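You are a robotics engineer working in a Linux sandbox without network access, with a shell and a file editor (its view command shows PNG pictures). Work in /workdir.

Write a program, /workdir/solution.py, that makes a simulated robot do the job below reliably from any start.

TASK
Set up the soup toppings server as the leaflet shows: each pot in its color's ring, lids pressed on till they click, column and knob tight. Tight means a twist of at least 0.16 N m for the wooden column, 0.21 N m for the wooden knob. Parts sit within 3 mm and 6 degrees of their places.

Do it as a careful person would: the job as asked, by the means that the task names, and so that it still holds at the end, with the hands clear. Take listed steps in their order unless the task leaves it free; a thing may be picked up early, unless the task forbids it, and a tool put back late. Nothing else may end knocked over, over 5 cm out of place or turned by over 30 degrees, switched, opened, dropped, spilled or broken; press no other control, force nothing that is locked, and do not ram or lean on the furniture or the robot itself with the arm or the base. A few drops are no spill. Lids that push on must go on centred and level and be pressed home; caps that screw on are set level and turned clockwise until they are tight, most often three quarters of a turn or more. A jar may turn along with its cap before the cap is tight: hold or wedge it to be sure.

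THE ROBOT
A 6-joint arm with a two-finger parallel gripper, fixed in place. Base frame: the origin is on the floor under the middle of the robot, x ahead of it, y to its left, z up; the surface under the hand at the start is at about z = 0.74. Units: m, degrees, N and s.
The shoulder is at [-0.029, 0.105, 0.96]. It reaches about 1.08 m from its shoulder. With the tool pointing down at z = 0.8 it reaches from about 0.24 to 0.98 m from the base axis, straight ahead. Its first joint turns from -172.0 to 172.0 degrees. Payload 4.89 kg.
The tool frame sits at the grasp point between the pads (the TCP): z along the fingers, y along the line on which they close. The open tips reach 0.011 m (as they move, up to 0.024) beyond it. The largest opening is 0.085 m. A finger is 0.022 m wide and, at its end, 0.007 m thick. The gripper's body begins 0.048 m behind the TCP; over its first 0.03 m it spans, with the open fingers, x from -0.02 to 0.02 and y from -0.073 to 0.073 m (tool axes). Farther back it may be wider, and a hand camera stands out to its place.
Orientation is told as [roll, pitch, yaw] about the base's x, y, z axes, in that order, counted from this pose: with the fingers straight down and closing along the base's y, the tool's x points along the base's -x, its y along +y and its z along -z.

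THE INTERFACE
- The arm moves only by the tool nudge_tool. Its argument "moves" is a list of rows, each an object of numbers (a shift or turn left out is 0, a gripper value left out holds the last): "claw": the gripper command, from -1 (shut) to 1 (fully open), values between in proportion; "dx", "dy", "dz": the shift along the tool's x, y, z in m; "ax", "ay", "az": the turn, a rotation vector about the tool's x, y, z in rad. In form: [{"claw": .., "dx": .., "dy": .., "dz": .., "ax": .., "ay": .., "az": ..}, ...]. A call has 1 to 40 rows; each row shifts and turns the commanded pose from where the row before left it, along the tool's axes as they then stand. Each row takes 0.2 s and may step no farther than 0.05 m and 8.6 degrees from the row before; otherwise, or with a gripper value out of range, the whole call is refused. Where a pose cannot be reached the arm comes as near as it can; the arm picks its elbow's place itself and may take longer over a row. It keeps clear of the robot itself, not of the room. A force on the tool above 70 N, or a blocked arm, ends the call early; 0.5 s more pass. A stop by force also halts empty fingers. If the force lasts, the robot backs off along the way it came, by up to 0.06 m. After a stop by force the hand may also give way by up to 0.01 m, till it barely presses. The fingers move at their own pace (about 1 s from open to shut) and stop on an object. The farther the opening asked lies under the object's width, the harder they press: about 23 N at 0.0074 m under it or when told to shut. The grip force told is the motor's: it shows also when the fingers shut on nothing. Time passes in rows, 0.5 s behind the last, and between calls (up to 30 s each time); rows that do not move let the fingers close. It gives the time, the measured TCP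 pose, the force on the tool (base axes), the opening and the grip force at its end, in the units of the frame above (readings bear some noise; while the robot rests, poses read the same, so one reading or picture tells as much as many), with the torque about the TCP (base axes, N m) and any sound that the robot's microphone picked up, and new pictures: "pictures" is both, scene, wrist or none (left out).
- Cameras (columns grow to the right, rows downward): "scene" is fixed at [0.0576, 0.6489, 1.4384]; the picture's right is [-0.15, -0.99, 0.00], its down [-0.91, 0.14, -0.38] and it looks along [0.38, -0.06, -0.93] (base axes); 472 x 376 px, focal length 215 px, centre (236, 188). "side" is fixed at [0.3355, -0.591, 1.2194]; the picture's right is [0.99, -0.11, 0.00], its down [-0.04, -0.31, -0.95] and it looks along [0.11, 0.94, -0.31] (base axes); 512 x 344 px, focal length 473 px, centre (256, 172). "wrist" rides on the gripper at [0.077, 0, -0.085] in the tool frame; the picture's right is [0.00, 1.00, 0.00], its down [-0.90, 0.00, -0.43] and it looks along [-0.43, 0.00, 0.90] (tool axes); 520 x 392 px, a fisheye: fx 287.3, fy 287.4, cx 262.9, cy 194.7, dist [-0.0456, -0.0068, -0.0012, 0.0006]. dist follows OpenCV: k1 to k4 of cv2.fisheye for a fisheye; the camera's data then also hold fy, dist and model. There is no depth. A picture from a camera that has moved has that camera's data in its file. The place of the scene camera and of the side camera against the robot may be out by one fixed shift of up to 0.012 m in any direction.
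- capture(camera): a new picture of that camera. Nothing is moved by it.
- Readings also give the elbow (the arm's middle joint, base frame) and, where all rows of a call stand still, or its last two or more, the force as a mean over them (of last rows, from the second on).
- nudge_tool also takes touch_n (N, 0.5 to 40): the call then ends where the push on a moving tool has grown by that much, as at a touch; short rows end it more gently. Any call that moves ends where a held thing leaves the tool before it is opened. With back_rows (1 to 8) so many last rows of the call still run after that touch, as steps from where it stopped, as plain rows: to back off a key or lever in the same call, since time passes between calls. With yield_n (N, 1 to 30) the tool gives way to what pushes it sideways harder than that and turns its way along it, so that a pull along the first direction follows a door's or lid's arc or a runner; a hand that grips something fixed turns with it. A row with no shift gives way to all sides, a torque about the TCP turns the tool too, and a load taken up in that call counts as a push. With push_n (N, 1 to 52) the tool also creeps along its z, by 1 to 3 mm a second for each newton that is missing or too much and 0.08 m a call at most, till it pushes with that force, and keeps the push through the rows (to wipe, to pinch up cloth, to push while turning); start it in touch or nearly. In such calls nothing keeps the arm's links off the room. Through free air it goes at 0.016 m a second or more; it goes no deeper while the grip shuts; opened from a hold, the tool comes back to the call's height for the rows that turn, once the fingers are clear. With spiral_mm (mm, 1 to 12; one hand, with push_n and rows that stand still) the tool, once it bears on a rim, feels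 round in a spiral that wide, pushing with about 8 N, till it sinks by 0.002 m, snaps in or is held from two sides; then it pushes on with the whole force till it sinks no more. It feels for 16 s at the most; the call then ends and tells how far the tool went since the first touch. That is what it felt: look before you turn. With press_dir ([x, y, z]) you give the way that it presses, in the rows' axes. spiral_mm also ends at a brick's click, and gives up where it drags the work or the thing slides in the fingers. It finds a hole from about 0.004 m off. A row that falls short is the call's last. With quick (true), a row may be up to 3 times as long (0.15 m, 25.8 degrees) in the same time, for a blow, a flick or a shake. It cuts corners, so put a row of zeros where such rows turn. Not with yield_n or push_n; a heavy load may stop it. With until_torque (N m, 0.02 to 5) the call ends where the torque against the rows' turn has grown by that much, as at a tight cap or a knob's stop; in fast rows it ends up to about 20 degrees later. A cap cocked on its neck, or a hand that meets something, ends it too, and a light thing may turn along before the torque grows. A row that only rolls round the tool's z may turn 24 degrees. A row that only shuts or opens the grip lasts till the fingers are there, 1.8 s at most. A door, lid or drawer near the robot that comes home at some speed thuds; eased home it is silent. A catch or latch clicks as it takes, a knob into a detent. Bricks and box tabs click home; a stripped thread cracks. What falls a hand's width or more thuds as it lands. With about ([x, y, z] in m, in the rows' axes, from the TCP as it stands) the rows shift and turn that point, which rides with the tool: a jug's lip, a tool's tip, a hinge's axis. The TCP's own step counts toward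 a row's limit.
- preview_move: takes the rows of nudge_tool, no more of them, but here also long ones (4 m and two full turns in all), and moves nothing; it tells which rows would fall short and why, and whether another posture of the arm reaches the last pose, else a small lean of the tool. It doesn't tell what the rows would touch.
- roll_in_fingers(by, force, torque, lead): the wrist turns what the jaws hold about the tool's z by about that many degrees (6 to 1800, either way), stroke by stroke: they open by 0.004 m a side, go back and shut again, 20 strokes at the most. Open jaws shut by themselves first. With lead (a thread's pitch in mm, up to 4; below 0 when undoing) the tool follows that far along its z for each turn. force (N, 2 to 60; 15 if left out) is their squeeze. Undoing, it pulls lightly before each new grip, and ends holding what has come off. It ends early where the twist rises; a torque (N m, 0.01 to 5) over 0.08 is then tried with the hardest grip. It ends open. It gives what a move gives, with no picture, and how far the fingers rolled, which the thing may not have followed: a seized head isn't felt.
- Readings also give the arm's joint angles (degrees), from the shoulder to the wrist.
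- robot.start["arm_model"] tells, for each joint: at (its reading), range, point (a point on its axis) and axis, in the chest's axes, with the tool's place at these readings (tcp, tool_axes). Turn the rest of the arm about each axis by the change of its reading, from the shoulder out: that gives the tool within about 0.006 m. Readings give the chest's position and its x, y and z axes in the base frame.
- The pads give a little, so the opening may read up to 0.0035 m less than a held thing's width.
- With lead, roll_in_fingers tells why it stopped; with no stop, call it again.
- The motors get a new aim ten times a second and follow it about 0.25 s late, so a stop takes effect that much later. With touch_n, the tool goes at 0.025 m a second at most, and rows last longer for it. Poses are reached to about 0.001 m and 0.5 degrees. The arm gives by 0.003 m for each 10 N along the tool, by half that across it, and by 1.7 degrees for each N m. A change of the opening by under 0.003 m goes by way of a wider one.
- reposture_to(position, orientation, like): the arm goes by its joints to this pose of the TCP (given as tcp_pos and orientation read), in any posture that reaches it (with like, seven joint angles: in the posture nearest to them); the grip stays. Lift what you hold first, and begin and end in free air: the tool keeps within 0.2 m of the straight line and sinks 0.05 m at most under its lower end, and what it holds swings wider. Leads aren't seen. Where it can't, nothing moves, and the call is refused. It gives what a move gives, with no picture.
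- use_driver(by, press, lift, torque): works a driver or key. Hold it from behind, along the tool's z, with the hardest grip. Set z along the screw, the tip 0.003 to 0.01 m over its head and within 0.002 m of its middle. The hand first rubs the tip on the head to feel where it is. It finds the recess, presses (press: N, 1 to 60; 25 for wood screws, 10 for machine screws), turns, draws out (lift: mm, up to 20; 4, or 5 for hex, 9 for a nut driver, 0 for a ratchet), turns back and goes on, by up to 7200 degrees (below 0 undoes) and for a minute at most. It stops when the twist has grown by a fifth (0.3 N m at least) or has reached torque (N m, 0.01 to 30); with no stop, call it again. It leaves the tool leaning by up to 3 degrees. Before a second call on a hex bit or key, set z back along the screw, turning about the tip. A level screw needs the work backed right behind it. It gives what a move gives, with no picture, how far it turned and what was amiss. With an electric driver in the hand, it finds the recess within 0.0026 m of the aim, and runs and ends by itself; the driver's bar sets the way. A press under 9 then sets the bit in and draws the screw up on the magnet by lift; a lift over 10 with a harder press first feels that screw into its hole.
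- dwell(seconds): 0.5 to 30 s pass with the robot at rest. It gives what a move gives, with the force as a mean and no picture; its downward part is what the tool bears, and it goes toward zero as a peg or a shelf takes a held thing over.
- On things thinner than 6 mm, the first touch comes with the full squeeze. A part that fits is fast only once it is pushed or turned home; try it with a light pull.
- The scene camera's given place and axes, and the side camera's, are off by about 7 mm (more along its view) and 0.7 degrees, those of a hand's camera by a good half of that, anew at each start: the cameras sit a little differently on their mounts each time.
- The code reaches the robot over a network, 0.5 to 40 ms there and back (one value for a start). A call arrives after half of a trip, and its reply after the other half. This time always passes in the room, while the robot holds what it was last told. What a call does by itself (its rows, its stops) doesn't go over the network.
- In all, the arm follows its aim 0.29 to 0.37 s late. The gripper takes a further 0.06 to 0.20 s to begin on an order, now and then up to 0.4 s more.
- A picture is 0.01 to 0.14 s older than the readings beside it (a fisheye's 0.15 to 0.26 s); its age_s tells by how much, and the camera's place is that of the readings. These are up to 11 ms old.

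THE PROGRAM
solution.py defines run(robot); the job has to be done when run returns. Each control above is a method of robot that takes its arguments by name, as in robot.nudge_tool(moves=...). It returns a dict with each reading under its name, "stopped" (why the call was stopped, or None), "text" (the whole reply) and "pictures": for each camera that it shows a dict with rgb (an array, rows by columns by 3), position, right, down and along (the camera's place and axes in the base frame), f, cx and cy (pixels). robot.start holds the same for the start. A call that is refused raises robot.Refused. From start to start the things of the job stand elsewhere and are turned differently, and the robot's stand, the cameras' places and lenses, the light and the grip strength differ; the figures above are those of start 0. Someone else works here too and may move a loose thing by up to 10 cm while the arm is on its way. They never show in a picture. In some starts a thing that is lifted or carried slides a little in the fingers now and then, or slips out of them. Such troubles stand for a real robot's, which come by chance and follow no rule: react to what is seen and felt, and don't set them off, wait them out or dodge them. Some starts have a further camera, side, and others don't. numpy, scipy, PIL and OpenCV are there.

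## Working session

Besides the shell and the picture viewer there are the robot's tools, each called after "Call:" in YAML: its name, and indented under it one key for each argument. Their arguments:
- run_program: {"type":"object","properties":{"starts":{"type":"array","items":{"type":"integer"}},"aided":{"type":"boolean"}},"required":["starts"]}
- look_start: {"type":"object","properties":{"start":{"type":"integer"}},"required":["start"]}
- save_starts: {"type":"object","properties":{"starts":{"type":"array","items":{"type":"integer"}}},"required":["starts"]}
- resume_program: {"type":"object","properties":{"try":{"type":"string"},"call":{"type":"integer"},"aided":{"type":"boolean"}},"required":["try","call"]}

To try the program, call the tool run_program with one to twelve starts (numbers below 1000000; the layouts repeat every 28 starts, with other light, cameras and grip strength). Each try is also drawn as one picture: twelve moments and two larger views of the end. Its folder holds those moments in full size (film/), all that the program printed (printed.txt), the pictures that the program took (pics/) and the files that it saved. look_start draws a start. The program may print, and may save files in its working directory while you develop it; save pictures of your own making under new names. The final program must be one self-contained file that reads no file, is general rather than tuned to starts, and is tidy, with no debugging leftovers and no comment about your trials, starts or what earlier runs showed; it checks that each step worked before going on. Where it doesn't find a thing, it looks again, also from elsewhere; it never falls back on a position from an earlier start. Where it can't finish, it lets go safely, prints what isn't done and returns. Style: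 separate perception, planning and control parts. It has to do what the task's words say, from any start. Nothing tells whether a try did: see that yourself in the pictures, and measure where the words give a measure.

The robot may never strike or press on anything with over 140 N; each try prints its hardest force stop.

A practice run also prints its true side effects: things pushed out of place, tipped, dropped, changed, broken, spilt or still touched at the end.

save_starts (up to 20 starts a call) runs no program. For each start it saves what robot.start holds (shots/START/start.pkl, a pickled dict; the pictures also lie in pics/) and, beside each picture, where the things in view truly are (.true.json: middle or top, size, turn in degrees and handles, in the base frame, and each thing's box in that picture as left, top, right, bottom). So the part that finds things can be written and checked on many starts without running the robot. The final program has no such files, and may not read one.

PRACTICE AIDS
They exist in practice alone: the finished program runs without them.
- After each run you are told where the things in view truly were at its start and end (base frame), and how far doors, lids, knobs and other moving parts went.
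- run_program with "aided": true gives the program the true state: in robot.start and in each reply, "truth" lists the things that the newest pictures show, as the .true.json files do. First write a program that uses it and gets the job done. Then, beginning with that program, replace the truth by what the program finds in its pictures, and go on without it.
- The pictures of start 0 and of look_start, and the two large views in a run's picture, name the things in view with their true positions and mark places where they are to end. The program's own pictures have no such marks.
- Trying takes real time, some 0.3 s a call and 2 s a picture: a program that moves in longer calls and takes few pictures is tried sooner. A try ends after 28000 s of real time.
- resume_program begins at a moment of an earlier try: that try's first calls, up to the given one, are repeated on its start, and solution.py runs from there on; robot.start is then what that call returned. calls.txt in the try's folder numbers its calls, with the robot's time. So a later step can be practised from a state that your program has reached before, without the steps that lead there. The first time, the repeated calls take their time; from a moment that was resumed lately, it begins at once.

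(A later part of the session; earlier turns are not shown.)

```bash
cd /workdir; cat src/m_task.py
```

```text
# ======================================================================================
# Task: handling the parts
# ======================================================================================

# Where a part is tried, one place after the other, if it does not go in at once; in units of its play.
SEARCH_PATTERN = [np.zeros(3)] + [r * heading(a) for r, first in ((1, 0), (2, 30))
                                  for a in first + np.array([0, 180, 60, 240, 120, 300])]
# A held spoon is looked at against several backgrounds, with the tool shifted like this.
SIGHTING_STOPS = [shift(y=0.02, z=-0.02), shift(y=-0.02, z=-0.008)]


class Fitter(Lookout):
    """Takes a part, sets it in its place, and makes sure that it sits there."""

    ATTEMPTS = 6

    def install(self, part, seat_in_server):
        """Brings the part to its seat, which is given in the server's frame."""
        for _ in range(self.ATTEMPTS):
            try:
                turned = self.pick_up(part, self.scene.server @ seat_in_server)
                if not self.set_in(seat_in_server @ turned):
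                    print(f"The {part.name} does not go in; taking it anew.")
                    self.put_aside()
                elif (part.kind == "lid" and self.arm.snapped) or self.check_seated(part):
                    return
                else:
                    print(f"The {part.name} does not sit right; taking it again.")
            except Dropped:
                print(f"The {part.name} slipped out of the fingers; looking for it.")
                self.find_dropped(part, self.scene.server @ seat_in_server)
        raise Trouble(f"the {part.name} does not stay in its place")

    def find_dropped(self, part, seat):
        """Finds the part that has left the fingers; it may have come down on its seat, or back into its holder."""
        last, holders = place_of(self.arm.pose @ self.hold), self.scene.holders
        way_back = place_of(part.pose) - last
        self.note_hold()
        self.arm.set_opening(HANDLING[part.kind].release)
        self.withdraw()
        if flat_distance(last, place_of(seat)) < 0.01:
            part.pose = raised(seat, HANDLING[part.kind].thread)
            if self.check_seated(part):
                part.placed = False
                return
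        if part.kind == "spoon" and holders and flat_distance(last, place_of(holders[-1])) < 0.03:
            part.pose, part.in_holder = holders.pop(), True
        else:
            # The hand has gone on a little since the part fell.
            part.pose = shift(*last[:2], self.scene.table)
            self.search(part, last + unit(way_back) * min(np.linalg.norm(way_back), 0.05))

    def pick_up(self, part, seat):
        """Takes the part so that it can go to its seat; returns how it will be turned there.

        Where no grip does that, the part is first stood or laid on a clearing, or else drawn into the open.
        """
        searched, futile = False, []
        for _ in range(8):
            shunned = []
            grip = self.take(part, seat, "seat", shunned)
            if grip:
                return grip.turn
            if self.move_to_clearing(part, shunned):
                continue
            if not searched:
                self.search(part, part.middle)
                searched = True
            elif not self.drag(part, futile):
                break
        raise Trouble(f"the {part.name} cannot be gripped where it is")

    def move_to_clearing(self, part, shunned):
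        """Stands the part on a clearing, or else lays it there; returns whether it could be gripped for that."""
        for purpose in ("stand", "lay"):
            clearing = self.planner.choose_clearing(part, purpose)
            grip = self.take(part, clearing, purpose, shunned)
            if grip:
                self.set_down(clearing, grip.turn)
                return True
        return False

    def drag(self, part, futile):
        """Draws the part along under the shut fingertips, and finds it anew; returns whether there was a way to.

        The way is added to futile if the part has not come along, else the way back.
        """
        arm, plan = self.arm, None if part.in_holder else self.planner.choose_drag(part, futile)
        if plan is None:
            return False
        (tool, way), before = plan, part.middle
        self.travel(tool @ shift(z=-STANDOFF), 0.0)
        if not arm.move(raised(tool, 0.008), step=0.005, touch_n=3):
            arm.slide(-(tool[2, 3] - self.scene.table) * UP, touch_n=2)
        press = dict(push_n=4, press_dir=(-arm.pose[2, :3]).tolist())
        arm.run_rows([{} for _ in range(5)], **press)
        arm.slide(way, step=0.003, touch_n=10, **press)
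        arm.slide(0.004 * UP)
        self.withdraw()
        part.pose = moved(part.pose, way)
        self.search(part, part.middle)
        futile.append(way if flat_distance(part.middle, before) < DRAG / 3 else -way)
        return True

    def take(self, part, seat, purpose, shunned):
        """Grips and lifts the part; returns the grip, or None if none suits the seat or gets a hold.

        The tool poses at which the fingers get no hold are added to shunned.
        """
        misses = 0
        for _ in range(self.ATTEMPTS):
            grip = self.planner.choose_grip(part, seat, self.arm.pose, shunned, purpose)
            if grip and not self.inspect(part, grip):
                print(f"The {part.name} is not where it was; looking for it.")
                self.search(part, part.middle)
                continue
            grip = self.planner.choose_grip(part, seat, self.arm.pose, shunned, purpose)
            if not grip:
                break
            if self.grasp(part, part.pose @ grip.tool, grip.opening, HANDLING[part.kind].width):
                self.note_taken(part, grip)
                if not (purpose == "seat" and self.is_on_thread(seat)):
                    self.arm.move(raised(self.arm.pose, HANDLING[part.kind].lift), step=0.012)
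                return grip
            shunned.append(part.pose @ grip.tool)
            misses += 1
            if misses == 2:
                break
        return None

    def inspect(self, part, grip):
        """Measures the part from close by, on the way to the grip; returns whether it is still there."""
        if part.kind == "spoon" and not (part.in_holder or part.lying or part.perched):
            return self.check_spoon(part)
        approach = part.pose @ grip.tool @ shift(z=-STANDOFF)
        if part.kind == "spoon" or part.lying or part.perched or angle_between(approach[:3, 2], -UP) > 52:
            views = self.close_views(part)
        else:
            poses = self.planner.beside(approach, grip.opening, self.arm.pose), approach
            wide = max(grip.opening, 0.06)
            views = [self.look_from(pose, wide if self.planner.is_free(pose, wide) else grip.opening)
                     for pose in poses if pose is not None]
        return self.confirm(part, views)

    def grasp(self, part, tool, opening, width):
        """Goes down to the tool pose and shuts the fingers; returns whether they hold the part, which is so wide."""
        arm, approach = self.arm, tool @ shift(z=-STANDOFF)
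        self.travel(approach, opening)
        if not arm.move(tool @ shift(z=-0.005), step=0.005, touch_n=3):
            arm.settle(tool, within=0.0009, touch_n=4)
        if np.linalg.norm(place_of(arm.pose) - place_of(tool)) < (0.004 if part.lying else 0.0022):
            # A lying spoon is so thin that the fingertips must go right down to what it lies on.
            if part.lying and part.kind == "spoon" and arm.slide(-0.004 * UP, step=0.001, touch_n=2):
                arm.slide(0.001 * UP)
            if -0.004 < arm.set_opening(0) - width < 0.003:
                return True
            arm.set_opening(opening)
        arm.move(approach, step=0.015)
        return False

    def note_taken(self, part, grip):
        """Notes how the part sits in the fingers, which have centred it."""
        off = apply(inverse(self.arm.pose), place_of(part.pose @ grip.tool))
        self.note_hold(part, moved(inverse(grip.tool), off * (1, 0, 1)))
        self.scene.vacate(part)

    def is_on_thread(self, seat):
        """Whether the held part is one that screws on, and stands on its stud."""
        handling = HANDLING[self.held.kind]
        near = flat_distance(place_of(self.arm.pose @ self.hold), place_of(seat)) < 0.005
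        return handling.tight > 0 and near and self.gap_over(seat) < handling.entry

    def hover(self, seat):
        """Brings the held part over the seat and measures how it sits in the fingers; returns the view."""
        over = raised(seat, HANDLING[self.held.kind].hover) @ inverse(self.hold)
        hanging = self.held.kind == "spoon" and tilt_of(seat) < 45
        asides = [over @ aside for aside in SIGHTING_STOPS if hanging and shows_handle(self.hold)]
        views = [self.look_from(pose) for pose in [*filter(self.arm.kinematics.reaches, asides), over]]
        if hanging:
            self.hold, self.sight = measure_spoon_hold(self.hold, views)
        elif self.held.kind != "spoon":
            self.hold = measure_hold(self.held, self.hold, views[-1])
        return views[-1]

    def gap_over(self, seat):
        return (self.arm.pose @ self.hold)[2, 3] - seat[2, 3]

    def sink(self, seat, force=3.0):
        """Lowers the held part till it meets something; returns how far over the seat it then is."""
        self.arm.slide(-(max(self.gap_over(seat), 0) + 0.002 + 0.0004 * force) * UP, touch_n=force)
        return self.gap_over(seat)

    def aim_at(self, seat, height):
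        self.arm.settle(raised(seat, height) @ inverse(self.hold), point=place_of(self.hold), touch_n=5)

    def set_down(self, clearing, turned):
        """Sets the held part down on a free place or into an empty holder, turned as given."""
        part, place = self.held, clearing @ turned
        others = [holder for holder in self.scene.holders if holder is not clearing]
        self.hover(place)
        if len(others) == len(self.scene.holders):
            self.aim_at(place, 0.005 + HANDLING[part.kind].slack * place[2, 2])
            self.sink(place)
        elif self.insert(place):
            self.scene.holders, part.in_holder = others, True
        else:
            self.arm.move(raised(self.arm.pose, HANDLING[part.kind].lift), step=0.012)
            self.put_aside("lay")
            return
        self.let_go(place)
        if part.lying or (part.kind == "spoon" and not part.in_holder):
            part.pose = clearing
            self.search(part, place_of(clearing))

    def put_aside(self, purpose="stand"):
        """Sets the held part down on a free place."""
        clearing = self.planner.choose_clearing(self.held, purpose)
        turned = self.planner.choose_turn(self.held, self.hold, raised(clearing, 0.01))
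        if turned is None:
            raise Trouble(f"there is no place to set the {self.held.name} down")
        self.set_down(clearing, turned)

    def let_go(self, pose):
        """Opens the fingers and draws the hand back; the part is left at the given pose."""
        part = self.held
        part.pose = pose
        self.note_hold()
        self.arm.set_opening(HANDLING[part.kind].release)
        self.withdraw()

    def withdraw(self):
        clear = self.arm.pose @ shift(z=-STANDOFF)
        if self.arm.move(clear, step=0.018):
            self.arm.move(clear, step=0.018)

    def set_in(self, seat_in_server):
        """Sets the held part into its seat, fastens it as it needs, and lets go; returns whether it went in."""
        part, handling = self.held, HANDLING[self.held.kind]
        if not (self.is_on_thread(self.scene.server @ seat_in_server) or self.bring_in(seat_in_server)):
            return False
        seat = part.pose = self.scene.server @ seat_in_server
        if handling.tight:
            self.screw_down(seat)
        if part.kind == "lid" and not self.arm.snapped:
            self.sink(seat, force=12.0)
        self.let_go(seat)
        if part.kind == "lid":
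            self.press_home(part)
        part.placed = True
        return True

    def bring_in(self, seat_in_server):
        """Takes the held part to its seat, wherever the server now stands, and into it; returns whether it is in."""
        for _ in range(2):
            if not self.check_server(self.hover(self.scene.server @ seat_in_server)):
                self.hover(self.scene.server @ seat_in_server)
            if self.insert(self.scene.server @ seat_in_server):
                return True
            self.arm.move(raised(self.arm.pose, HOVER + HANDLING[self.held.kind].slack), step=0.012)
        return False

    def insert(self, seat):
        """Lowers the held part into its seat, feeling for the way in; returns whether it got there."""
        arm, handling = self.arm, HANDLING[self.held.kind]
        arm.sounds, gap = "", handling.entry + handling.slack
        for offset in SEARCH_PATTERN[:self.sight is not None] + SEARCH_PATTERN:
            self.aim_at(moved(seat, handling.play * offset), max(gap, handling.entry) + 0.003)
            unloaded = arm.force()
            gap = self.sink(seat)
            if gap > handling.entry - handling.bite and handling.tight:
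                arm.run_rows([{}, {}, {}], push_n=8, spiral_mm=3)
                gap = self.gap_over(seat)
                if gap > handling.entry - handling.bite and self.thread_holds(unloaded):
                    return True
            if gap < handling.entry - handling.bite:
                break
            # The rim tells how far the part has slid down.
            self.hold = swung_onto(self.hold, self.sight, gap - handling.entry, gap - handling.entry)
            arm.slide(0.004 * UP)
        else:
            return False
        for _ in range(6):
            if gap < handling.thread + 0.0013 or arm.snapped:
                break
            aside = (arm.force() - unloaded) * (1, 1, 0)
            arm.slide(0.0003 * aside * min(1.0, 3.0 / np.linalg.norm(aside)) + 0.0005 * UP)
            gap = self.sink(seat)
        return gap < handling.thread + 0.003 or arm.snapped or handling.tight > 0 or self.is_well_in(seat)

    def is_well_in(self, seat):
        """Whether the held part, which has met something early, is so far in that it may be let go."""
        handling = HANDLING[self.held.kind]
        if self.held.kind == "spoon":
            return True
        self.hold = measure_hold(self.held, self.hold, self.arm.view())
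        pose = self.arm.pose @ self.hold
        return (self.gap_over(seat) < handling.entry - handling.bite and tilt_of(pose) < 6
                and flat_distance(place_of(pose), place_of(seat)) < 0.003)

    def thread_holds(self, unloaded):
        """Whether the thread has taken the part that is pressed onto it; that is tried with a light pull."""
        self.arm.slide(0.005 * UP, step=0.001)
        if (self.arm.force() - unloaded)[2] > -4:
            return False
        self.arm.slide(-0.003 * UP, step=0.001)
        return True

    def press_home(self, lid):
        """Unless the lid has clicked, presses it with both fingertips on its rim till it does."""
        arm, opening = self.arm, 0.04
        tips = shift(z=lid.shape.height) @ POINTING_DOWN @ shift(z=-fingertip_reach(opening))
        tools = [tool for tool in lid.pose @ TURNS @ tips if arm.kinematics.reaches(raised(tool, 0.03))]
        nearest = sorted(tools, key=lambda tool: abs(arm.kinematics.roll(tool) - arm.kinematics.roll(arm.pose)))
        for tool, force in zip(nearest[::12], (25, 32, 38)):
            if arm.snapped:
                return
            self.travel(raised(tool, 0.03), opening)
            arm.settle(raised(tool, 0.013), within=0.001)
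            arm.slide(-(0.016 + 0.0004 * force) * UP, touch_n=force)
            self.withdraw()
        if not arm.snapped:
            print("A lid was pressed hard but no click was heard.")

    def check_seated(self, part):
        """Whether pictures show the part on its seat; if it sits higher or aslant, its pose is the measured one."""
        if part.kind == "spoon":
            part.placed = self.check_spoon(part)
            return part.placed
        seat, others = part.pose, self.scene.solids(part)
        part.views = [self.arm.view()]
        for stops in ([(40, -10, 0, 0.24)], [(-40, -10, 0, 0.24)], []):
            pose, match = measure_seated(part, seat, part.views, others)
            off = place_of(pose) - place_of(seat)
            print("SEATED", part.name, np.round(off * 1000, 1), round(match, 2))
            upright = part.kind != "pot" or not part.strayed or roughness(pose, part.views[:1], []) >= ROUGH
            if upright and match > LOOKS[part.kind].match and np.hypot(*off[:2]) < 0.0028 and off[2] < 0.0018:
                return True
            part.views += self.look_at(part.middle, stops)
        seen = measure(part, part.views, self.scene, part)
        if seen.lowest > seat[2, 3] - 0.003:
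            part.pose = seen.pose
        part.placed = False
        return False

    def regrip(self, part, angle):
        """Takes the standing part anew, upright, so that the hand can roll by as much of the angle as may be."""
        arm = self.arm
        tool = self.planner.choose_stroke(part, angle)
        arm.set_opening(HANDLING[part.kind].width + 0.014)
        arm.roll(arm.kinematics.roll(tool) - arm.kinematics.roll(arm.pose))
        arm.settle(tool, within=0.0005)
        unloaded = arm.twist(2)
        if abs(arm.set_opening(0) - HANDLING[part.kind].width) > 0.004:
            raise Trouble(f"the fingers get no hold on the {part.name}")
        self.hold = inverse(arm.pose) @ part.pose
        return unloaded

    def screw_down(self, seat):
        """Turns the held part down its thread, stroke by stroke, and then tight."""
        arm, part, handling = self.arm, self.held, HANDLING[self.held.kind]
        turned, stops = 0.0, 0
        for stroke in range(14):
            part.pose = raised(seat, max(handling.thread - turned / 360 * THREAD_PITCH, 0))
            if stroke or angle_between(arm.pose[:3, 2], -UP) > 2:
                self.regrip(part, 360)
                arm.slide(-THREAD_PITCH * UP)
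            before = arm.kinematics.roll(arm.pose)
            stops = stops + 1 if arm.roll(self.planner.roll_room(part, arm.pose, 360), until_torque=0.1) else 0
            turned += arm.kinematics.roll(arm.pose) - before
            if stops > (0 if turned > 0.5 * 360 * handling.thread / THREAD_PITCH else 2):
                part.pose = seat
                if self.tighten(part):
                    return
        raise Trouble(f"the {part.name} does not get tight")

    def tighten(self, part):
        """Twists in small steps till the wrist feels well over the twist that makes the part tight."""
        arm, tight = self.arm, HANDLING[part.kind].tight
        unloaded, twists, most = self.regrip(part, 180), [0.0, 0.0], 0.0
        arm.roll(90, pace=3, until_torque=tight)
        while most < 1.6 * tight and len(twists) < 32:
            arm.roll(2.5)
            twists.append(arm.twist(1) - unloaded)
            most = max(most, np.mean(twists[-3:]))
        print("TIGHT", part.name, round(most, 3), round(unloaded, 3), np.round(twists[2:], 2))
        print(f"The {part.name} took a twist of {most:.2f} N m.")
        return most > tight + 0.05

    def label_error(self, pot, ring):
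        """Measures where the pot stands in its ring; returns by how much its label is turned from the leaflet's way."""
        seat, others = self.scene.server @ ring, self.scene.solids(pot)
        ahead = yaw_of(seat) + 90 - self.bearing_of(pot.middle)
        for asides in ((-55, 55), (180,), (0,)):
            yaws = sorted((wrap(ahead + aside) for aside in asides), key=abs)
            pot.views += self.look_at(pot.middle, [(yaw, -15, 0, 0.2) for yaw in yaws])
            pose, _ = measure_seated(pot, seat, pot.views, others, rise=0.0)
            offset = place_of(pose) - place_of(seat)
            pot.pose = moved(seat, offset * min(0.7, RING_PLAY / (np.linalg.norm(offset) + 1e-9)))
            pose, margin = read_label(pot, pot.views, others)
            if margin > 3:
                break
        print("LABEL", pot.name, round(wrap(yaw_of(pose) - yaw_of(seat)), 1), round(margin, 1), len(pot.views), np.round(offset * 1000, 1))
        pot.views = []
        return wrap(yaw_of(pose) - yaw_of(seat)) if margin > 1 else 0.0

    def turn_back(self, part, angle, width):
        """Turns a seated part clockwise where it stands, by as much of the angle as the hand can."""
        tool = self.planner.choose_stroke(part, angle)
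        if self.grasp(part, tool, width + 0.0105, width):
            angle = self.planner.roll_room(part, tool, angle)
            self.arm.roll(angle, pace=10)
            self.arm.set_opening(HANDLING[part.kind].release)
            self.withdraw()
            part.pose = part.pose @ turn("z", -angle)

    def face_ahead(self, part, seat_in_server):
        """Turns a pot or a spoon on its seat till its label or its bowl faces the way that the leaflet shows."""
        for _ in range(4):
            if part.kind == "pot":
                error, width = self.label_error(part, seat_in_server), HANDLING["pot"].width
            else:
                error, width = wrap(yaw_of(part.pose) - yaw_of(self.scene.server)), BOWL_THICKNESS
            if abs(error) < 3.5:
                return
            self.turn_back(part, error, width)
            if not self.check_seated(part):
                self.install(part, seat_in_server)


# ======================================================================================
# Task: the leaflet's steps
# ======================================================================================

class Assembly(Fitter):
    """The steps of the leaflet, in its order."""

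    def easiest(self, kind, seat_of):
        """Of the loose parts of this kind, the one that can be gripped best."""
        def cost(part):
            grip = self.planner.choose_grip(part, self.scene.server @ seat_of(part), self.arm.pose)
            return grip.cost if grip else np.inf

        self.need_all(kind)
        return min(self.scene.loose(kind), key=cost)

    def set_pots(self):
        def ring_of(pot):
            return RING_PLACES[list(HUES).index(pot.colour)]

        for _ in range(COUNTS["pot"]):
            pot = self.easiest("pot", ring_of)
            self.install(pot, ring_of(pot))
            self.face_ahead(pot, ring_of(pot))

    def press_on_lids(self):
        for pot in self.scene.all_of("pot"):
            seat = inverse(self.scene.server) @ raised(pot.pose, LID_SEAT)
            self.install(self.easiest("lid", lambda _: seat), seat)

    def stack(self, kind):
        self.need_all(kind)
        self.install(self.scene.all_of(kind)[0], shift(z=STACK_SEATS[kind]))

    def set_spoons(self):
        for socket in SOCKET_PLACES:
            spoon = self.easiest("spoon", lambda _: socket)
            self.install(spoon, socket)
            self.face_ahead(spoon, socket)

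    def steps(self):
        return [("finding the parts", self.survey),
                ("the pots in their rings", self.set_pots),
                ("the lids on the pots", self.press_on_lids),
                ("the column", lambda: self.stack("column")),
                ("the dish", lambda: self.stack("dish")),
                ("the knob", lambda: self.stack("knob")),
                ("the spoons in their sockets", self.set_spoons)]

    def stand_clear(self):
        """Sets down whatever is in the hand, and takes the hand up and away from the server."""
        try:
            if self.held and not self.is_on_thread(self.held.pose):
                self.put_aside()
        except Trouble:
            self.arm.carrying = False
            self.sink(shift(z=self.scene.table))
        if self.held:
            self.let_go(self.arm.pose @ self.hold)
        self.travel(self.high_pose(0.42, self.bearing_of(place_of(self.scene.server))))


def run(robot):
    job = Assembly(Arm(robot))
    steps = job.steps()
    for done, (name, step) in enumerate(steps):
        try:
            step()
        except (Trouble, robot.Refused) as trouble:
            print(f"Stopped: {trouble}. Not done: {', '.join(name for name, _ in steps[done:])}.")
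            break
        print(f"Done: {name}.")
    try:
        job.stand_clear()
    except (Trouble, robot.Refused) as trouble:
        print(f"The hand could not be taken clear: {trouble}.")
```

```bash
cd /workdir; cat src/k_lookout.py src/i_control.py
```

```text
# ======================================================================================
# Task: looking round
# ======================================================================================

SURVEY_HEIGHT = 1.06
# Distance from the robot, and bearing from the server's.
SURVEY_STOPS = [(0.45, -14), (0.45, -44), (0.68, -46), (0.80, -32), (0.80, -15),
                (0.80, 15), (0.80, 32), (0.68, 46), (0.45, 44), (0.45, 14)]
# Yaw from the server's bearing, pitch, roll and distance.
CALIBRATION_STOPS = [(-110, 10, 0, 0.29), (-50, 25, 0, 0.25), (0, -10, 0, 0.27), (0, 10, 20, 0.28),
                     (50, 25, 0, 0.30), (110, 10, -15, 0.26)]
SEARCH_STOPS = [(-120, -5, 0, 0.32), (-60, -8, 0, 0.32), (0, 15, 0, 0.36), (0, -12, 0, 0.32),
                (60, -8, 0, 0.32), (120, -5, 0, 0.32)]


class Lookout:
    """Takes the hand, with its camera, from place to place, and keeps the scene up to date."""

    def __init__(self, arm):
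        self.arm = arm
        self.scene = Scene(shift(*arm.pose[:2, 3], TABLE_GUESS + SLAB_HEIGHT))
        self.planner = Planner(arm.kinematics, self.scene)
        self.held = self.hold = None    # the part in the hand, and its pose in the tool frame
        self.sight = None               # the line of sight to a held spoon's foot

    def note_hold(self, part=None, hold=None):
        self.held, self.hold, self.sight, self.arm.carrying = part, hold, None, part is not None

    def bearing_of(self, point):
        return bearing(point - self.arm.kinematics.origin)

    def travel(self, goal, opening=None):
        """Goes to the goal by a clear way; the last leg starts afresh from the measured pose."""
        widest = max(self.arm.opening, opening or 0.0)
        corners = self.planner.route(self.arm.pose, goal, widest, self.held, self.hold)
        if corners is None:
            raise Trouble("no clear way for the hand")
        corners = [pose for pose, before in zip(corners, [self.arm.pose] + corners)
                   if not np.allclose(pose, before, atol=1e-4)] or [goal]
        stopped = len(corners) > 1 and self.arm.move(*corners[:-1], opening=opening)
        if stopped or self.arm.move(goal, step=0.035, opening=opening):
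            raise Trouble(f"the hand was stopped on its way: {self.arm.reading['stopped']}")
        if self.held and self.arm.opening < 0.35 * HANDLING[self.held.kind].width:
            raise Dropped("the fingers are empty")

    def look_from(self, pose, opening=None):
        self.travel(pose, opening)
        return self.arm.view()

    def look_at(self, point, stops):
        """Views of the point; each stop is a yaw from its bearing, a pitch, a roll and a distance."""
        opening, views = None if self.held else FULL_OPENING, []
        for yaw, pitch, roll, distance in stops:
            pose = self.planner.viewpoint(point, self.bearing_of(point) + yaw, distance, FULL_OPENING, pitch, roll)
            if pose is not None:
                views.append(self.look_from(pose, opening))
        return views

    def high_pose(self, distance, direction, yaw=0.0, height=SURVEY_HEIGHT):
        xy = (self.arm.kinematics.origin + distance * heading(direction))[:2]
        return tool_pose((*xy, height), direction + yaw)

    def sweep(self, yaw=0.0, height=SURVEY_HEIGHT):
        """Views of the whole table."""
        middle = self.bearing_of(place_of(self.scene.server))
        poses = [self.high_pose(distance, middle + aside, yaw, height) for distance, aside in SURVEY_STOPS]
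        return [self.look_from(pose, FULL_OPENING) for pose in poses if self.planner.is_free(pose, FULL_OPENING)]

    def sweeps(self):
        """Ever new sets of views of the table, lower than the first and from other sides."""
        for yaw, height in ((35, 0.96), (-35, 0.98), (0, 0.93)):
            yield self.sweep(yaw, height)

    def spot_server(self, guess):
        """The server's rough pose, sought from high up: first where it is guessed, then farther round."""
        for aside, distance in ((0, 0.5), (0, 0.62), (-30, 0.5), (30, 0.5), (60, 0.5), (-60, 0.5)):
            view = self.look_from(self.high_pose(distance, self.bearing_of(guess) + aside))
            pose, score = find_server(view, self.scene.table)
            if score > 0.15:
                return pose
        raise Trouble("the server is not to be seen")

    def survey(self):
        """Finds the server, the leaflet, the table's edges and the parts, and fits the hand camera's mount."""
        arm, scene = self.arm, self.scene
        guess, _ = find_server(View(arm.robot.start["pictures"]["scene"]), TABLE_GUESS)
        arm.move(raised(arm.pose, max(SURVEY_HEIGHT - arm.pose[2, 3], 0)), opening=FULL_OPENING)
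        scene.server = self.spot_server(place_of(arm.pose if guess is None else guess))
        views = self.sweep()
        facing = self.bearing_of(place_of(scene.server))
        scene.leaflet = find_leaflet(views, scene.server, facing)
        scene.table_top = find_table_top(views, scene.leaflet)
        scene.server = fit_server(scene.server, showing(views, scene.server), ())
        views += self.look_at(place_of(scene.server), CALIBRATION_STOPS)
        scene.server, arm.mount = calibrate(scene.server, showing(views, scene.server))
        for view in views:
            view.mount = arm.mount
        scene.leaflet = find_leaflet(views, scene.server, facing)
        self.add_parts(views)
        # An edge of the table or of a board can pass for a lying part, so one sweep is not enough to tell.
        scene.parts = [part for part in scene.parts if not part.lying]
        self.seek(set(COUNTS), views)

    def add_parts(self, views):
        """Looks in the views for the parts that are not yet known."""
        scene = self.scene
        plan = Plan(place_of(scene.server), 0.72)
        for kind, count in scene.missing().items():
            scene.parts += detect(kind, views, plan, scene, count)
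            if kind == "pot":
                name_colours(scene)

    def seek(self, kinds, views=()):
        """Sweeps the table till all the parts of these kinds are known; returns whether they are."""
        sweeps = self.sweeps()
        while kinds & self.scene.missing().keys():
            more = next(sweeps, None)
            if more is None:
                return False
            self.add_parts([*views, *more])
        return True

    def need_all(self, kind):
        if not self.seek({kind}):
            raise Trouble(f"a {kind} is not to be seen")

    def guesses(self, part, near):
        """Where a lost part may be: round the given place, then round the server, then on the whole table."""
        scene, server = self.scene, place_of(self.scene.server)
        for spot in [near, server][:1 + (flat_distance(near, server) > 0.05)]:
            views = self.look_at(np.r_[spot[:2], server[2]], SEARCH_STOPS)
            yield from whereabouts(part, views, Plan(spot, 0.28), scene)[:2]
            yield from perches(part, views, spot, scene)[:3]
        for views in self.sweeps():
            yield from whereabouts(part, views, Plan(server, 0.72), scene)[:3]

    def search(self, part, near):
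        """Finds a part anew that is not where it was."""
        for guess in self.guesses(part, near):
            part.pose, part.views, part.strayed = guess.pose, guess.views, True
            part.in_holder, part.perched = guess.in_holder, guess.perched
            if self.confirm(part, self.close_views(part)) and is_at_rest(part, self.scene, part):
                return
        raise Trouble(f"the {part.name} is not to be seen")

    def close_views(self, part):
        """Views of the part from close by; of one that has fallen, from all round."""
        if not (part.lying or part.perched):
            return self.look_at(part.middle, [(-45, -5, 0, 0.2), (30, -5, 0, 0.2)])
        lengthways = wrap(bearing(part.pose[:3, 2]) - self.bearing_of(part.middle), 180)
        yaws = sorted((wrap(lengthways + aside) for aside in (-40, 40, 180)), key=abs, reverse=True)
        return self.look_at(part.middle, [(yaw, -15, 0, 0.19) for yaw in yaws])

    def confirm(self, part, views):
        """Whether close views show the part about where it is thought to be; if so, it is measured in them."""
        seen = examine(part, views, self.scene) if views else None
        if seen is None:
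            return False
        part.pose, part.views, part.match = seen.pose, seen.views, seen.match
        if part.kind == "pot" and not part.lying:
            part.pose, _ = read_label(part, part.views, self.scene.solids(part))
        if part.kind != "spoon":
            return True
        if part.in_holder:
            pose, match = read_bowl(part, views, play=0.0009)
            part.pose = frame(place_of(part.pose), pose[:3, :3])
        else:
            part.pose, match = measure_fallen_spoon(part, views, self.scene)
        print("INBOWL", round(match, 2))
        if match > BOWL_MATCH or (part.in_holder and self.check_spoon(part)):
            return True
        self.scene.vacate(part)
        return False

    def check_spoon(self, spoon):
        """Whether pictures show the bowl where the spoon stands; if so, its pose is turned as they show it."""
        edgeways = wrap(yaw_of(spoon.pose) - self.bearing_of(spoon.middle), 180)
        for stops in ([(edgeways, 17), (edgeways, -8)], [(-45, -5), (30, -5)], [(-15, -15), (70, 5)]):
            views = self.look_at(apply(spoon.pose, BOWL.centre), [(yaw, pitch, 0, 0.17) for yaw, pitch in stops])
            pose, spoon.match = read_bowl(spoon, views, play=0.0027)
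            print("BOWL", round(wrap(yaw_of(pose) - yaw_of(self.scene.server))), round(spoon.match, 2), np.round((place_of(pose) - place_of(spoon.pose)) * 1000, 1))
            if spoon.match > BOWL_MATCH:
                spoon.pose = frame(place_of(spoon.pose), pose[:3, :3])
                return True
        spoon.match = 0.0
        return False

    def check_server(self, view):
        """Whether the view shows the server where it was; if not, it is measured anew from several sides."""
        scene = self.scene

        def others():
            return [solid for part in scene.parts if part.placed for solid in solids_of(part.body, part.pose)]

        if server_is_at(scene.server, [view], others() + solids_of(self.held.body, self.arm.pose @ self.hold)):
            return True
        for spot in (lambda _: scene.server, self.spot_server):
            scene.move_server(spot(place_of(scene.server)))
            views = self.look_at(place_of(scene.server), [(yaw, 5, 0, 0.34) for yaw in (-100, -35, 35, 100)])
            pose = fit_server(scene.server, views, others())
            if server_is_at(pose, views, others()):
                scene.move_server(pose)
                return False
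        raise Trouble("the server is not to be seen")


# ======================================================================================
# Control
# ======================================================================================

class Trouble(Exception):
    """A step did not work."""


class Dropped(Trouble):
    """The held part has left the fingers."""


class Arm:
    """Moves the tool, and keeps the newest readings."""

    MAX_ROWS = 40

    def __init__(self, robot):
        self.robot = robot
        self.kinematics = Kinematics(robot.start)
        self.reading = robot.start
        self.mount = np.eye(4)
        self.sounds = ""
        self.carrying = False

    @property
    def pose(self):
        axes = Rotation.from_euler("xyz", self.reading["orientation"], degrees=True).as_matrix()
        return frame(self.reading["tcp_pos"], axes) @ POINTING_DOWN

    @property
    def opening(self):
        return self.reading["gripper_width"]

    @property
    def snapped(self):
        """Whether a lid has clicked since the sounds were last cleared."""
        return "snap" in self.sounds

    def call(self, name, **arguments):
        """Runs one control; returns why it was stopped, or None."""
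        self.reading = getattr(self.robot, name)(**arguments)
        self.sounds += str(self.reading.get("heard") or "")
        if self.carrying and "left the tool" in (self.reading["stopped"] or ""):
            raise Dropped("the part slipped out of the fingers")
        return self.reading["stopped"]

    def run_rows(self, rows, **options):
        for first in range(0, len(rows), self.MAX_ROWS):
            if self.call("nudge_tool", moves=rows[first:first + self.MAX_ROWS], **options):
                break
        return self.reading["stopped"]

    def move(self, *targets, step=0.045, twist=8.0, opening=None, rest=1, **options):
        """Goes from the measured pose through the targets, pausing at each."""
        rows = []
        for start, target in zip((self.pose, *targets), targets):
            poses = self.kinematics.line(start, target, step, twist)
            for change in np.linalg.inv(poses[:-1]) @ poses[1:]:
                values = np.r_[place_of(change), Rotation.from_matrix(change[:3, :3]).as_rotvec()]
                rows.append(dict(zip(("dx", "dy", "dz", "ax", "ay", "az"), map(float, values))))
            rows += [{} for _ in range(rest)]
        if opening is not None:
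            rows[0]["claw"] = self.claw(opening)
        return self.run_rows(rows, **options)

    def slide(self, offset, step=0.002, **options):
        """Shifts the tool along the base's axes, on top of whatever it presses with."""
        count = int(np.ceil(np.linalg.norm(offset) / step + 1e-9))
        row = dict(zip(("dx", "dy", "dz"), map(float, self.pose[:3, :3].T @ offset / count)))
        return self.run_rows([dict(row) for _ in range(count)], **options)

    def settle(self, target, point=(0, 0, 0), within=0.0004, **options):
        """Goes to the target, and corrects till a point of the tool stands over its place."""
        stopped = self.move(target, step=0.01, **options)
        for _ in range(6):
            error = apply(target, point) - apply(self.pose, point)
            if stopped or (np.hypot(*error[:2]) < within and abs(error[2]) < 0.001):
                break
            stopped = self.slide(0.6 * error, **options)
        return stopped

    def roll(self, angle, pace=23.0, **options):
        """Rolls the tool about its z, by up to pace degrees a row; a positive angle screws in."""
        count = int(np.ceil(abs(angle) / pace + 1e-9))
        return self.run_rows([{"az": float(np.radians(angle / count))} for _ in range(count)], **options)

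    @staticmethod
    def claw(opening):
        return float(np.clip(2 * opening / FULL_OPENING - 1, -1, 1))

    def set_opening(self, opening):
        self.run_rows([{"claw": self.claw(opening)}])
        return self.opening

    def force(self):
        """The mean force on the tool at rest."""
        self.call("dwell", seconds=0.8)
        return np.array(self.reading.get("mean force", self.reading["force"]), float)

    def twist(self, count):
        """The mean of so many readings of the torque against screwing in, the newest reading first."""
        values = [self.reading["ft_torque"][2]]
        while len(values) < count:
            self.call("dwell", seconds=0.5)
            values.append(self.reading["ft_torque"][2])
        return float(np.mean(values))

    def view(self):
        """The hand camera's picture, once the arm has come to rest."""
        self.run_rows([{}], pictures="wrist")
        return View(self.reading["pictures"]["wrist"], self.pose, self.opening, self.mount)
```

```bash
cd /workdir; cat src/f_fallen.py; cat tr.sh pr.sh; cat pc.py pd.py dbg_head.py variant.py
```

```text
# ======================================================================================
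# Perception: a part that has come down on or against other things
# ======================================================================================

class Landing:
    """A grid over the place where a part may have come down."""

    CELL = 0.003
    HALF = 0.18
    DEPTH = 0.2

    def __init__(self, centre, table):
        self.corner = np.r_[centre[:2] - self.HALF, table]
        self.size = (np.array([2 * self.HALF, 2 * self.HALF, self.DEPTH]) / self.CELL).astype(int)

    def cells_of(self, points):
        return np.round((points - self.corner) / self.CELL).astype(int)

    def relief(self, solids, border):
        """The height of the solids, or else of the table, over each cell and over a border of more cells."""
        heights = np.full(self.size[:2] + 2 * border, self.corner[2] + BOARD / 2, np.float32)
        points = np.concatenate([apply(pose, shape.skin(self.CELL / 2)) for shape, pose in solids])
        cells = self.cells_of(points)[:, :2] + border
        inside = ((cells >= 0) & (cells < heights.shape)).all(axis=1)
        np.maximum.at(heights, tuple(cells[inside].T), points[inside, 2])
        return heights

    def rests(self, shape, solids):
        """The poses in which the shape can rest: turned a little any way, its middle would lie higher.

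        They come as pairs: a stance with its middle at the origin, and the places for that middle.
        """
        border = int(np.hypot(shape.radius, shape.height / 2) / self.CELL) + 2
        heights, (rows, cols) = self.relief(solids, border), self.size[:2]
        step = 10 if shape.stubby else 6
        stances = np.array([[turn("z", yaw) @ turn("y", tilt) @ shift(z=-shape.height / 2)
                             for yaw in range(0, 360, step)] for tilt in range(0, 181, step)])
        levels = np.zeros(stances.shape[:2] + (rows, cols), np.float32)
        for index in np.ndindex(stances.shape[:2]):
            points = apply(stances[index], shape.skin(self.CELL))
            points = points[np.argsort(points[:, 2])]
            cells = np.trunc(points[:, :2] / self.CELL).astype(int) + border
            for k in np.unique(cells @ (2 * border, 1), return_index=True)[1]:
                i, j = cells[k]
                np.maximum(levels[index], heights[i:i + rows, j:j + cols] - np.float32(points[k, 2]), out=levels[index])
        lowest = minimum_filter(levels, (3, 3, 1, 1), mode=("nearest", "wrap", "nearest", "nearest"))
        resting = levels < lowest + 0.0007
        resting[[0, -1], 1:] = False
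        for index in np.ndindex(stances.shape[:2]):
            xy = self.corner[:2] + np.argwhere(resting[index]) * self.CELL
            yield stances[index], np.c_[xy, levels[index][resting[index]]]

    def volume(self, views, images):
        """For each cell of the space over the grid, the mean of the images' values in the views that show it."""
        points = self.corner + np.indices(self.size).transpose(1, 2, 3, 0) * self.CELL
        total = count = 0
        for view, image in zip(views, images):
            values, seen = np.moveaxis(view.sample(view.project(points), np.dstack([image, view.free])), -1, 0)
            total, count = total + values * seen, count + seen
        return total / (count + 0.5)

    def mean_at(self, volume, points):
        return volume[tuple(np.moveaxis(np.clip(self.cells_of(points), 0, self.size - 1), -1, 0))].mean(axis=-1)


def evenly(values, count):
    return values[np.linspace(0, len(values) - 1, count).astype(int)]


@functools.cache
def outlines(shape):
    """The shape's visible edge points and tangents, as seen from its +x side, every ten degrees from above to below."""
    found = []
    for angle in range(0, 181, 10):
        eye = shape.height / 2 * UP + 0.3 * turn("y", angle)[:3, 2]
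        points, tangents, outward = shape.edges(eye, 0.002)
        shown = ~shape.hides(points + 0.0005 * outward, eye)
        found.append((evenly(points[shown], 32), evenly(tangents[shown], 32)))
    return np.array(found)


def strange_edges(view, solids):
    """The picture's edge directions, blurred, without the edges of the known solids."""
    strange = view.free.copy()
    for x, y in np.round(view.project(visible_edges(solids, np.eye(4), view, spacing=0.001)[0])).astype(int):
        cv2.circle(strange, (x, y), 2, 0, -1)
    return cv2.GaussianBlur(edge_directions(np.log(view.image + 30), 0.03) * strange[..., None], (0, 0), 1.5)


def outline_votes(shape, middles, axes, view, edges):
    """For each place and axis of the shape, how much of its outline runs along the edges."""
    rays = unit(view.eye - middles)
    cosine = np.sum(rays * axes, axis=1)
    toward = unit(rays - cosine[:, None] * axes)
    turned = np.stack([toward, np.cross(axes, toward), axes], axis=1)
    seen = outlines(shape)[np.round(np.degrees(np.arccos(np.clip(cosine, -1, 1))) / 10).astype(int)]
    points = middles[:, None] + (seen[:, 0] - shape.height / 2 * UP) @ turned
    pixels = view.project(points)
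    x, y = np.moveaxis(unit(view.project(points + 1e-4 * seen[:, 1] @ turned) - pixels), -1, 0)
    straight, diagonal = np.moveaxis(view.sample(pixels, edges), -1, 0)
    return np.mean(straight * (y * y - x * x) - diagonal * 2 * x * y, axis=1)


def spot_fallen(part, views, centre, scene, count):
    """Rough poses in which the part can rest near the centre, and which suit the pictures; best first."""
    shape, others, landing = part.shape, scene.solids(part), Landing(centre, scene.table)
    colours = [tint(view.image, part.colour) if part.colour else LOOKS[part.kind].surface(view) for view in views]
    volume, skin = landing.volume(views, np.float32(colours)), evenly(shape.skin(landing.CELL), 23)
    rows = []
    for stance, middles in landing.rests(shape, others):
        colour = landing.mean_at(volume, middles[:, None] + apply(stance, skin))
        rows.append(np.c_[middles, np.tile(stance[:3, 2], (len(middles), 1)), colour][colour > 0.1])
    rows = np.concatenate(rows)
    rows = rows[np.argsort(-rows[:, 6])[:200000]]
    middles, axes, score = rows[:, :3], rows[:, 3:6], np.zeros(len(rows))
    outline = FLAT_SPOON if part.kind == "spoon" else shape
    for view in views:
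        edges = strange_edges(view, others)
        for first in range(0, len(rows), 5000):
            some = slice(first, first + 5000)
            score[some] += outline_votes(outline, middles[some], axes[some], view, edges) * rows[some, 6]
    poses = []
    while len(poses) < count and score.max(initial=0) > 0:
        best = np.argmax(score)
        poses.append(along(middles[best], axes[best]) @ shift(z=-shape.height / 2))
        score[(np.linalg.norm(middles - middles[best], axis=1) < 0.01) & (axes @ axes[best] > 0.9)] = 0
    return poses


def perches(part, views, centre, scene):
    """The part as it may rest on or against the known things near the centre, the likeliest guess first."""
    found = []
    for pose in spot_fallen(part, views, centre, scene, 12):
        guess = Part(part.kind, pose, part.colour, strayed=True, perched=True)
        guess = measure(guess, best_views(guess, views, 6), scene, part)
        print("PERCH", np.round(apply(pose, part.shape.height / 2 * UP), 3), round(tilt_of(pose)), np.round(guess.middle, 3), round(tilt_of(guess.pose)), round(guess.match, 2), is_at_rest(guess, scene, part))
        if guess.match > 0.85 * LOOKS[part.kind].match and is_at_rest(guess, scene, part):
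            found.append(guess)
    return [guess for guess in distinct(found) if has_colour_of(guess, part, scene)]
#!/bin/bash
# tr.sh run_start from to : compact trace
awk -v a=$2 -v b=$3 '/^#/{n=substr($1,2)+0} n>=a&&n<=b' runs/$1/trace.txt | sed -E "s/ t[0-9.]+ W[0-9]+ / /; s/[a-z_]+>([a-z_]+>[a-z_]+>[a-z_]+) /\1 /; s/, /,/g; s/\{'([a-z_]+)': ([0-9.]+)\}/\1=\2/; s/stopped in row/row/; s/ +/ /g; s/>move//; s/ r[0-9]+ / /" | cut -c1-${4:-190}
#!/bin/bash
# pr.sh run_start from to [width] : printed lines with call numbers
awk '/^#/{n=substr($1,2)+0} />>/&&n>='$2'&&n<='$3'{print n, $0}' runs/$1/trace.txt | sed 's/np.float[0-9]*//g; s/array//g; s/, dtype=float32//g; s/   >> //; s/  */ /g' | grep -v " LYING\| SERVER\| HOLDS" | cut -c1-${4:-170}
"""pc.py run_start call call ... : montage of the pictures taken at these calls"""
import sys,cv2,glob,os,re
from mont import mont
def pics(run):
    fs=sorted(glob.glob(f'runs/{run}/pics/*wrist.png'),key=lambda f:int(os.path.basename(f).split('_')[0]))
    calls=[int(l[1:].split()[0]) for l in open(f'runs/{run}/trace.txt') if l.startswith('#') and ' PIC' in l]
    return dict(zip(calls[::-1],fs[::-1]))
if __name__=='__main__':
    m=pics(sys.argv[1]); ims=[]
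    for c in map(int,sys.argv[2:]):
        k=min(m,key=lambda x:abs(x-c)); im=cv2.imread(m[k]); cv2.putText(im,str(k),(5,20),0,0.6,(0,255,255),2); ims.append(im)
    mont(ims,'v/v1.png',3)
"""pd.py run_start:call ... : montage of the wrist pictures with these numbers"""
import sys,cv2
from mont import mont
ims=[]
for a in sys.argv[1:]:
    if ':' in a: run,a=a.split(':')
    im=cv2.imread(f'runs/{run}/pics/{int(a):03d}_wrist.png'); cv2.putText(im,run[-2:]+':'+a,(5,20),0,0.6,(0,255,255),2); ims.append(im)
mont(ims,'v/v1.png',3)


# ---- development wrapper
import pickle, time, traceback
class LogRobot:
    def __init__(s,r): s.r=r; s.start=r.start; s.Refused=r.Refused; s.n=0; s.f=open('trace.txt','w'); s.pics=0; s.truth={}; s.t0=time.time()
    def __getattr__(s,name):
        def f(**kw):
            import sys
            d=getattr(s.r,name)(**kw); s.n+=1
            fr=sys._getframe(1); st=[]
            while fr and fr.f_code.co_name not in ('run','_run'):
                st.append(fr.f_code.co_name); fr=fr.f_back
            st=[x for x in st if x not in('call','run_rows','<lambda>','<listcomp>')][:4][::-1]
            o={k:v for k,v in kw.items() if k not in('moves','pictures')}
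            if d.get('pictures'):
                s.pics+=1
                for t in (d.get('truth') or {}).get('things',[]) if isinstance(d.get('truth'),dict) else d.get('truth') or []: s.truth[t['name']]=t
            print(f"#{s.n} t{d['t']} W{time.time()-s.t0:.0f} {'>'.join(st)} r{len(kw.get('moves',[]))} {o if o else ''} {d['tcp_pos']} {d['orientation']} F{d.get('mean force',d['force'])} T{d['ft_torque']} w{d['gripper_width']}",'PIC' if d.get('pictures') else '',(d['stopped'] or '').split(';')[0].replace('the force on the tool changed by as much as was asked','touch'),d.get('heard') or '',file=s.f,flush=True)
            return d
        return f
import builtins
def print(*a,**k):
    if 'file' in k: return builtins.print(*a,**k)
    builtins.print('   >>',*a,file=ROBOT.f,flush=True)
    if not (isinstance(a[0],str) and a[0].isupper()) and not str(a[0]).startswith('Done') and not ('RATE' in globals() and 'slipped' in a[0]): builtins.print(f'#{ROBOT.n}',*a)
def dump(name,*things):
    import zlib
    def pack(x):
        if isinstance(x,View): return ('view',cv2.imencode('.png',x.rgb)[1],{k:v for k,v in x.__dict__.items() if k not in('rgb','image','free')})
        if isinstance(x,Part): return ('part',{k:pack(v) for k,v in x.__dict__.items()})
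        if isinstance(x,Scene): return ('scene',x.server,x.leaflet,[pack(dataclasses.replace(p,views=[])) for p in x.parts],x.holders,x.clearings,x.table_top)
        if isinstance(x,list): return [pack(y) for y in x]
        return x
    pickle.dump([pack(t) for t in things],open(f'd{ROBOT.n:04d}_{name}.pkl','wb'))
_examine=examine
def examine(part,views,scene):
    dump('examine',part,views,scene); s=_examine(part,views,scene)
    print('EXAMINE',part.name,np.round(place_of(part.pose),4),'NONE' if s is None else f'{np.round((place_of(s.pose)-place_of(part.pose))*1000,1)} {"P"*part.perched} t{tilt_of(s.pose):.0f} m{s.match:.2f}')
    return s
_measure_hold=measure_hold
def measure_hold(part,hold,view):
    dump('hold',part,hold,view); h=_measure_hold(part,hold,view)
    print('HOLD',part.name,np.round((place_of(h)-place_of(hold))*1000,1),f'{angle_between(h[:3,2],hold[:3,2]):.1f}')
    return h
TRUE=[None]
_msh=measure_spoon_hold
def measure_spoon_hold(hold,views):
    dump('spoonhold',hold,views,TRUE[0]); h,s=_msh(hold,views[-3:])
    print('SPOONHOLD',views[-1].opening,np.round((place_of(h)-place_of(hold))*1000,1))
    if TRUE[0] is not None:
        e=views[-1].tool[:3,:3]@(place_of(h)-place_of(TRUE[0])); print('SPOONERR',np.round(e*1000,1))
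        if np.hypot(*e[:2])>0.010: print('Rescued',np.round(e*1000,1)); return TRUE[0],None
    return h,s
_detect=detect
def detect(kind,views,plan,scene,count):
    if kind=='pot' or len(scene.parts)>=17 and kind!='knob' or any(p.placed for p in scene.parts): dump('detect_'+kind,views,scene,None)
    f=_detect(kind,views,plan,scene,count)
    print('DETECT',kind,count,[f'{np.round(place_of(p.pose),3)} t{tilt_of(p.pose):.0f} m{p.match:.2f}' for p in f])
    return f
_whereabouts=whereabouts
def whereabouts(part,views,plan,scene):
    dump('where_'+part.kind,views,scene,[p is part for p in scene.parts].index(True),plan.xy.mean((0,1)),ROBOT.truth)
    f=_whereabouts(part,views,plan,scene)
    print('WHERE',part.name,[f'{np.round(p.middle,3)} t{tilt_of(p.pose):.0f} m{p.match:.2f}' for p in f])
    return f
_perches=perches
def perches(part,views,centre,scene):
    f=_perches(part,views,centre,scene)
    print('PERCHES',part.name,[f'{np.round(p.middle,3)} t{tilt_of(p.pose):.0f} m{p.match:.2f}' for p in f])
    return f
_measure_seated=measure_seated
def measure_seated(part,seat,views,others,**k):
    dump('seated',part,seat,views); return _measure_seated(part,seat,views,others,**k)
_choose=Planner.choose_grip
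def _choose_grip(self,part,seat,present,shunned=(),purpose='seat'):
    import sys
    g=_choose(self,part,seat,present,shunned,purpose)
    if sys._getframe(1).f_code.co_name=='take': print('GRIP',part.name,purpose,g and f'cost {g.cost:.1f} pitch {angle_between(g.tool[:3,2],-UP):.0f} open {g.opening:.3f} turn {yaw_of(g.turn):.0f}')
    return g
Planner.choose_grip=_choose_grip
_run=run
def run(robot):
    global ROBOT
    ROBOT=LogRobot(robot)
    try: _run(ROBOT)
    except Exception: builtins.print(traceback.format_exc()[-1200:])
    builtins.print(f'calls {ROBOT.n} pics {ROBOT.pics} cpu {time.process_time():.0f} wall {time.time()-ROBOT.t0:.0f} mem {__import__('resource').getrusage(0).ru_maxrss//1024}')
DUMP=dump

import os, resource
RNG=np.random.default_rng(int(time.time()*1000)%100000)
DROPS=[]
_bring=Fitter.bring_in
def _bring_in(self,seat):
    """Lets the part go on the way to the server, as a slip would."""
    if DROPS and DROPS[-1] is self.held:
        DROPS.pop(); a=self.arm; h=HANDLING[self.held.kind]
        goal=raised(self.scene.server@seat,h.hover)@inverse(self.hold)
        corners=self.planner.route(a.pose,goal,a.opening,self.held,self.hold)
        way=np.concatenate([a.kinematics.line(p,q,0.04,8.0)[1:] for p,q in zip([a.pose]+corners,corners)])
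        near=[i for i,p in enumerate(way) if flat_distance(place_of(p@self.hold),place_of(self.scene.server))<NEAR and flat_distance(place_of(p),place_of(goal))>0.005]
        k=int(RNG.choice(near or [len(way)-1]))
        rows=[]
        for i,ch in enumerate(np.linalg.inv(np.r_[[a.pose],way[:-1]])@way):
            rows.append(dict(zip(("dx","dy","dz","ax","ay","az"),map(float,np.r_[place_of(ch),Rotation.from_matrix(ch[:3,:3]).as_rotvec()]))))
        rows[max(k-1,0)]['claw']=a.claw(h.width+0.012)
        a.carrying=False
        a.run_rows(rows[:k+3])
        print('Dropped',self.held.name,f'{k}/{len(rows)}',f'r={flat_distance(place_of(way[k]@self.hold),place_of(self.scene.server)):.2f}')
        raise Dropped('test')
    return _bring(self,seat)
Fitter.bring_in=_bring_in
_install=Fitter.install
def _safe(self,part,seat):
    if RNG.random()<RATE[part.kind] and not part.placed and not DROPS: DROPS.append(part)
    try: _install(self,part,seat)
    except Trouble as t:
        print('Gave up:',t); DROPS.clear(); self.stand_clear(); part.placed=True
        if 'seen' in str(t): part.pose=shift(0,0,0)
        raise GaveUp()
class GaveUp(Exception): pass
Fitter.install=_safe
def _steps(self):
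    def ring_of(pot): return RING_PLACES[list(HUES).index(pot.colour)]
    done=[]
    def safely(f):
        try: f(); return True
        except GaveUp: return False
    def pots():
        for _ in range(6):
            pot=self.easiest('pot',ring_of)
            if safely(lambda:self.install(pot,ring_of(pot))): done.append(pot)
    def lids():
        for pot in done[:LIDS]:
            seat=inverse(self.scene.server)@raised(pot.pose,LID_SEAT)
            safely(lambda:self.install(self.easiest('lid',lambda _:seat),seat))
    def stack():
        all(safely(lambda:self.stack(k)) for k in ('column','dish','knob'))
    def spoons():
        for socket in SOCKET_PLACES: safely(lambda:self.install(self.easiest("spoon", lambda _: socket), socket))
    return [_all_steps(self)[0],('pots',pots),('lids',lids),('stack',stack),('spoons',spoons)]
_all_steps=Assembly.steps
Assembly.steps=_steps
def _sweeps(self): yield self.sweep(35,0.96)
Lookout.sweeps=_sweeps
_gf=grips_for
LAID=set()
def grips_for(part,purpose):
    if FORCE_LAY and part.lying and part.kind in('pot','knob') and part.name not in LAID and purpose!='lay': return None
    return _gf(part,purpose)
_mtc=Fitter.move_to_clearing
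def _m(self,part,shunned):
    ly=part.lying; r=_mtc(self,part,shunned)
    if ly: print('Moved',part.name,r); LAID.add(part.name)
    return r
Fitter.move_to_clearing=_m
```

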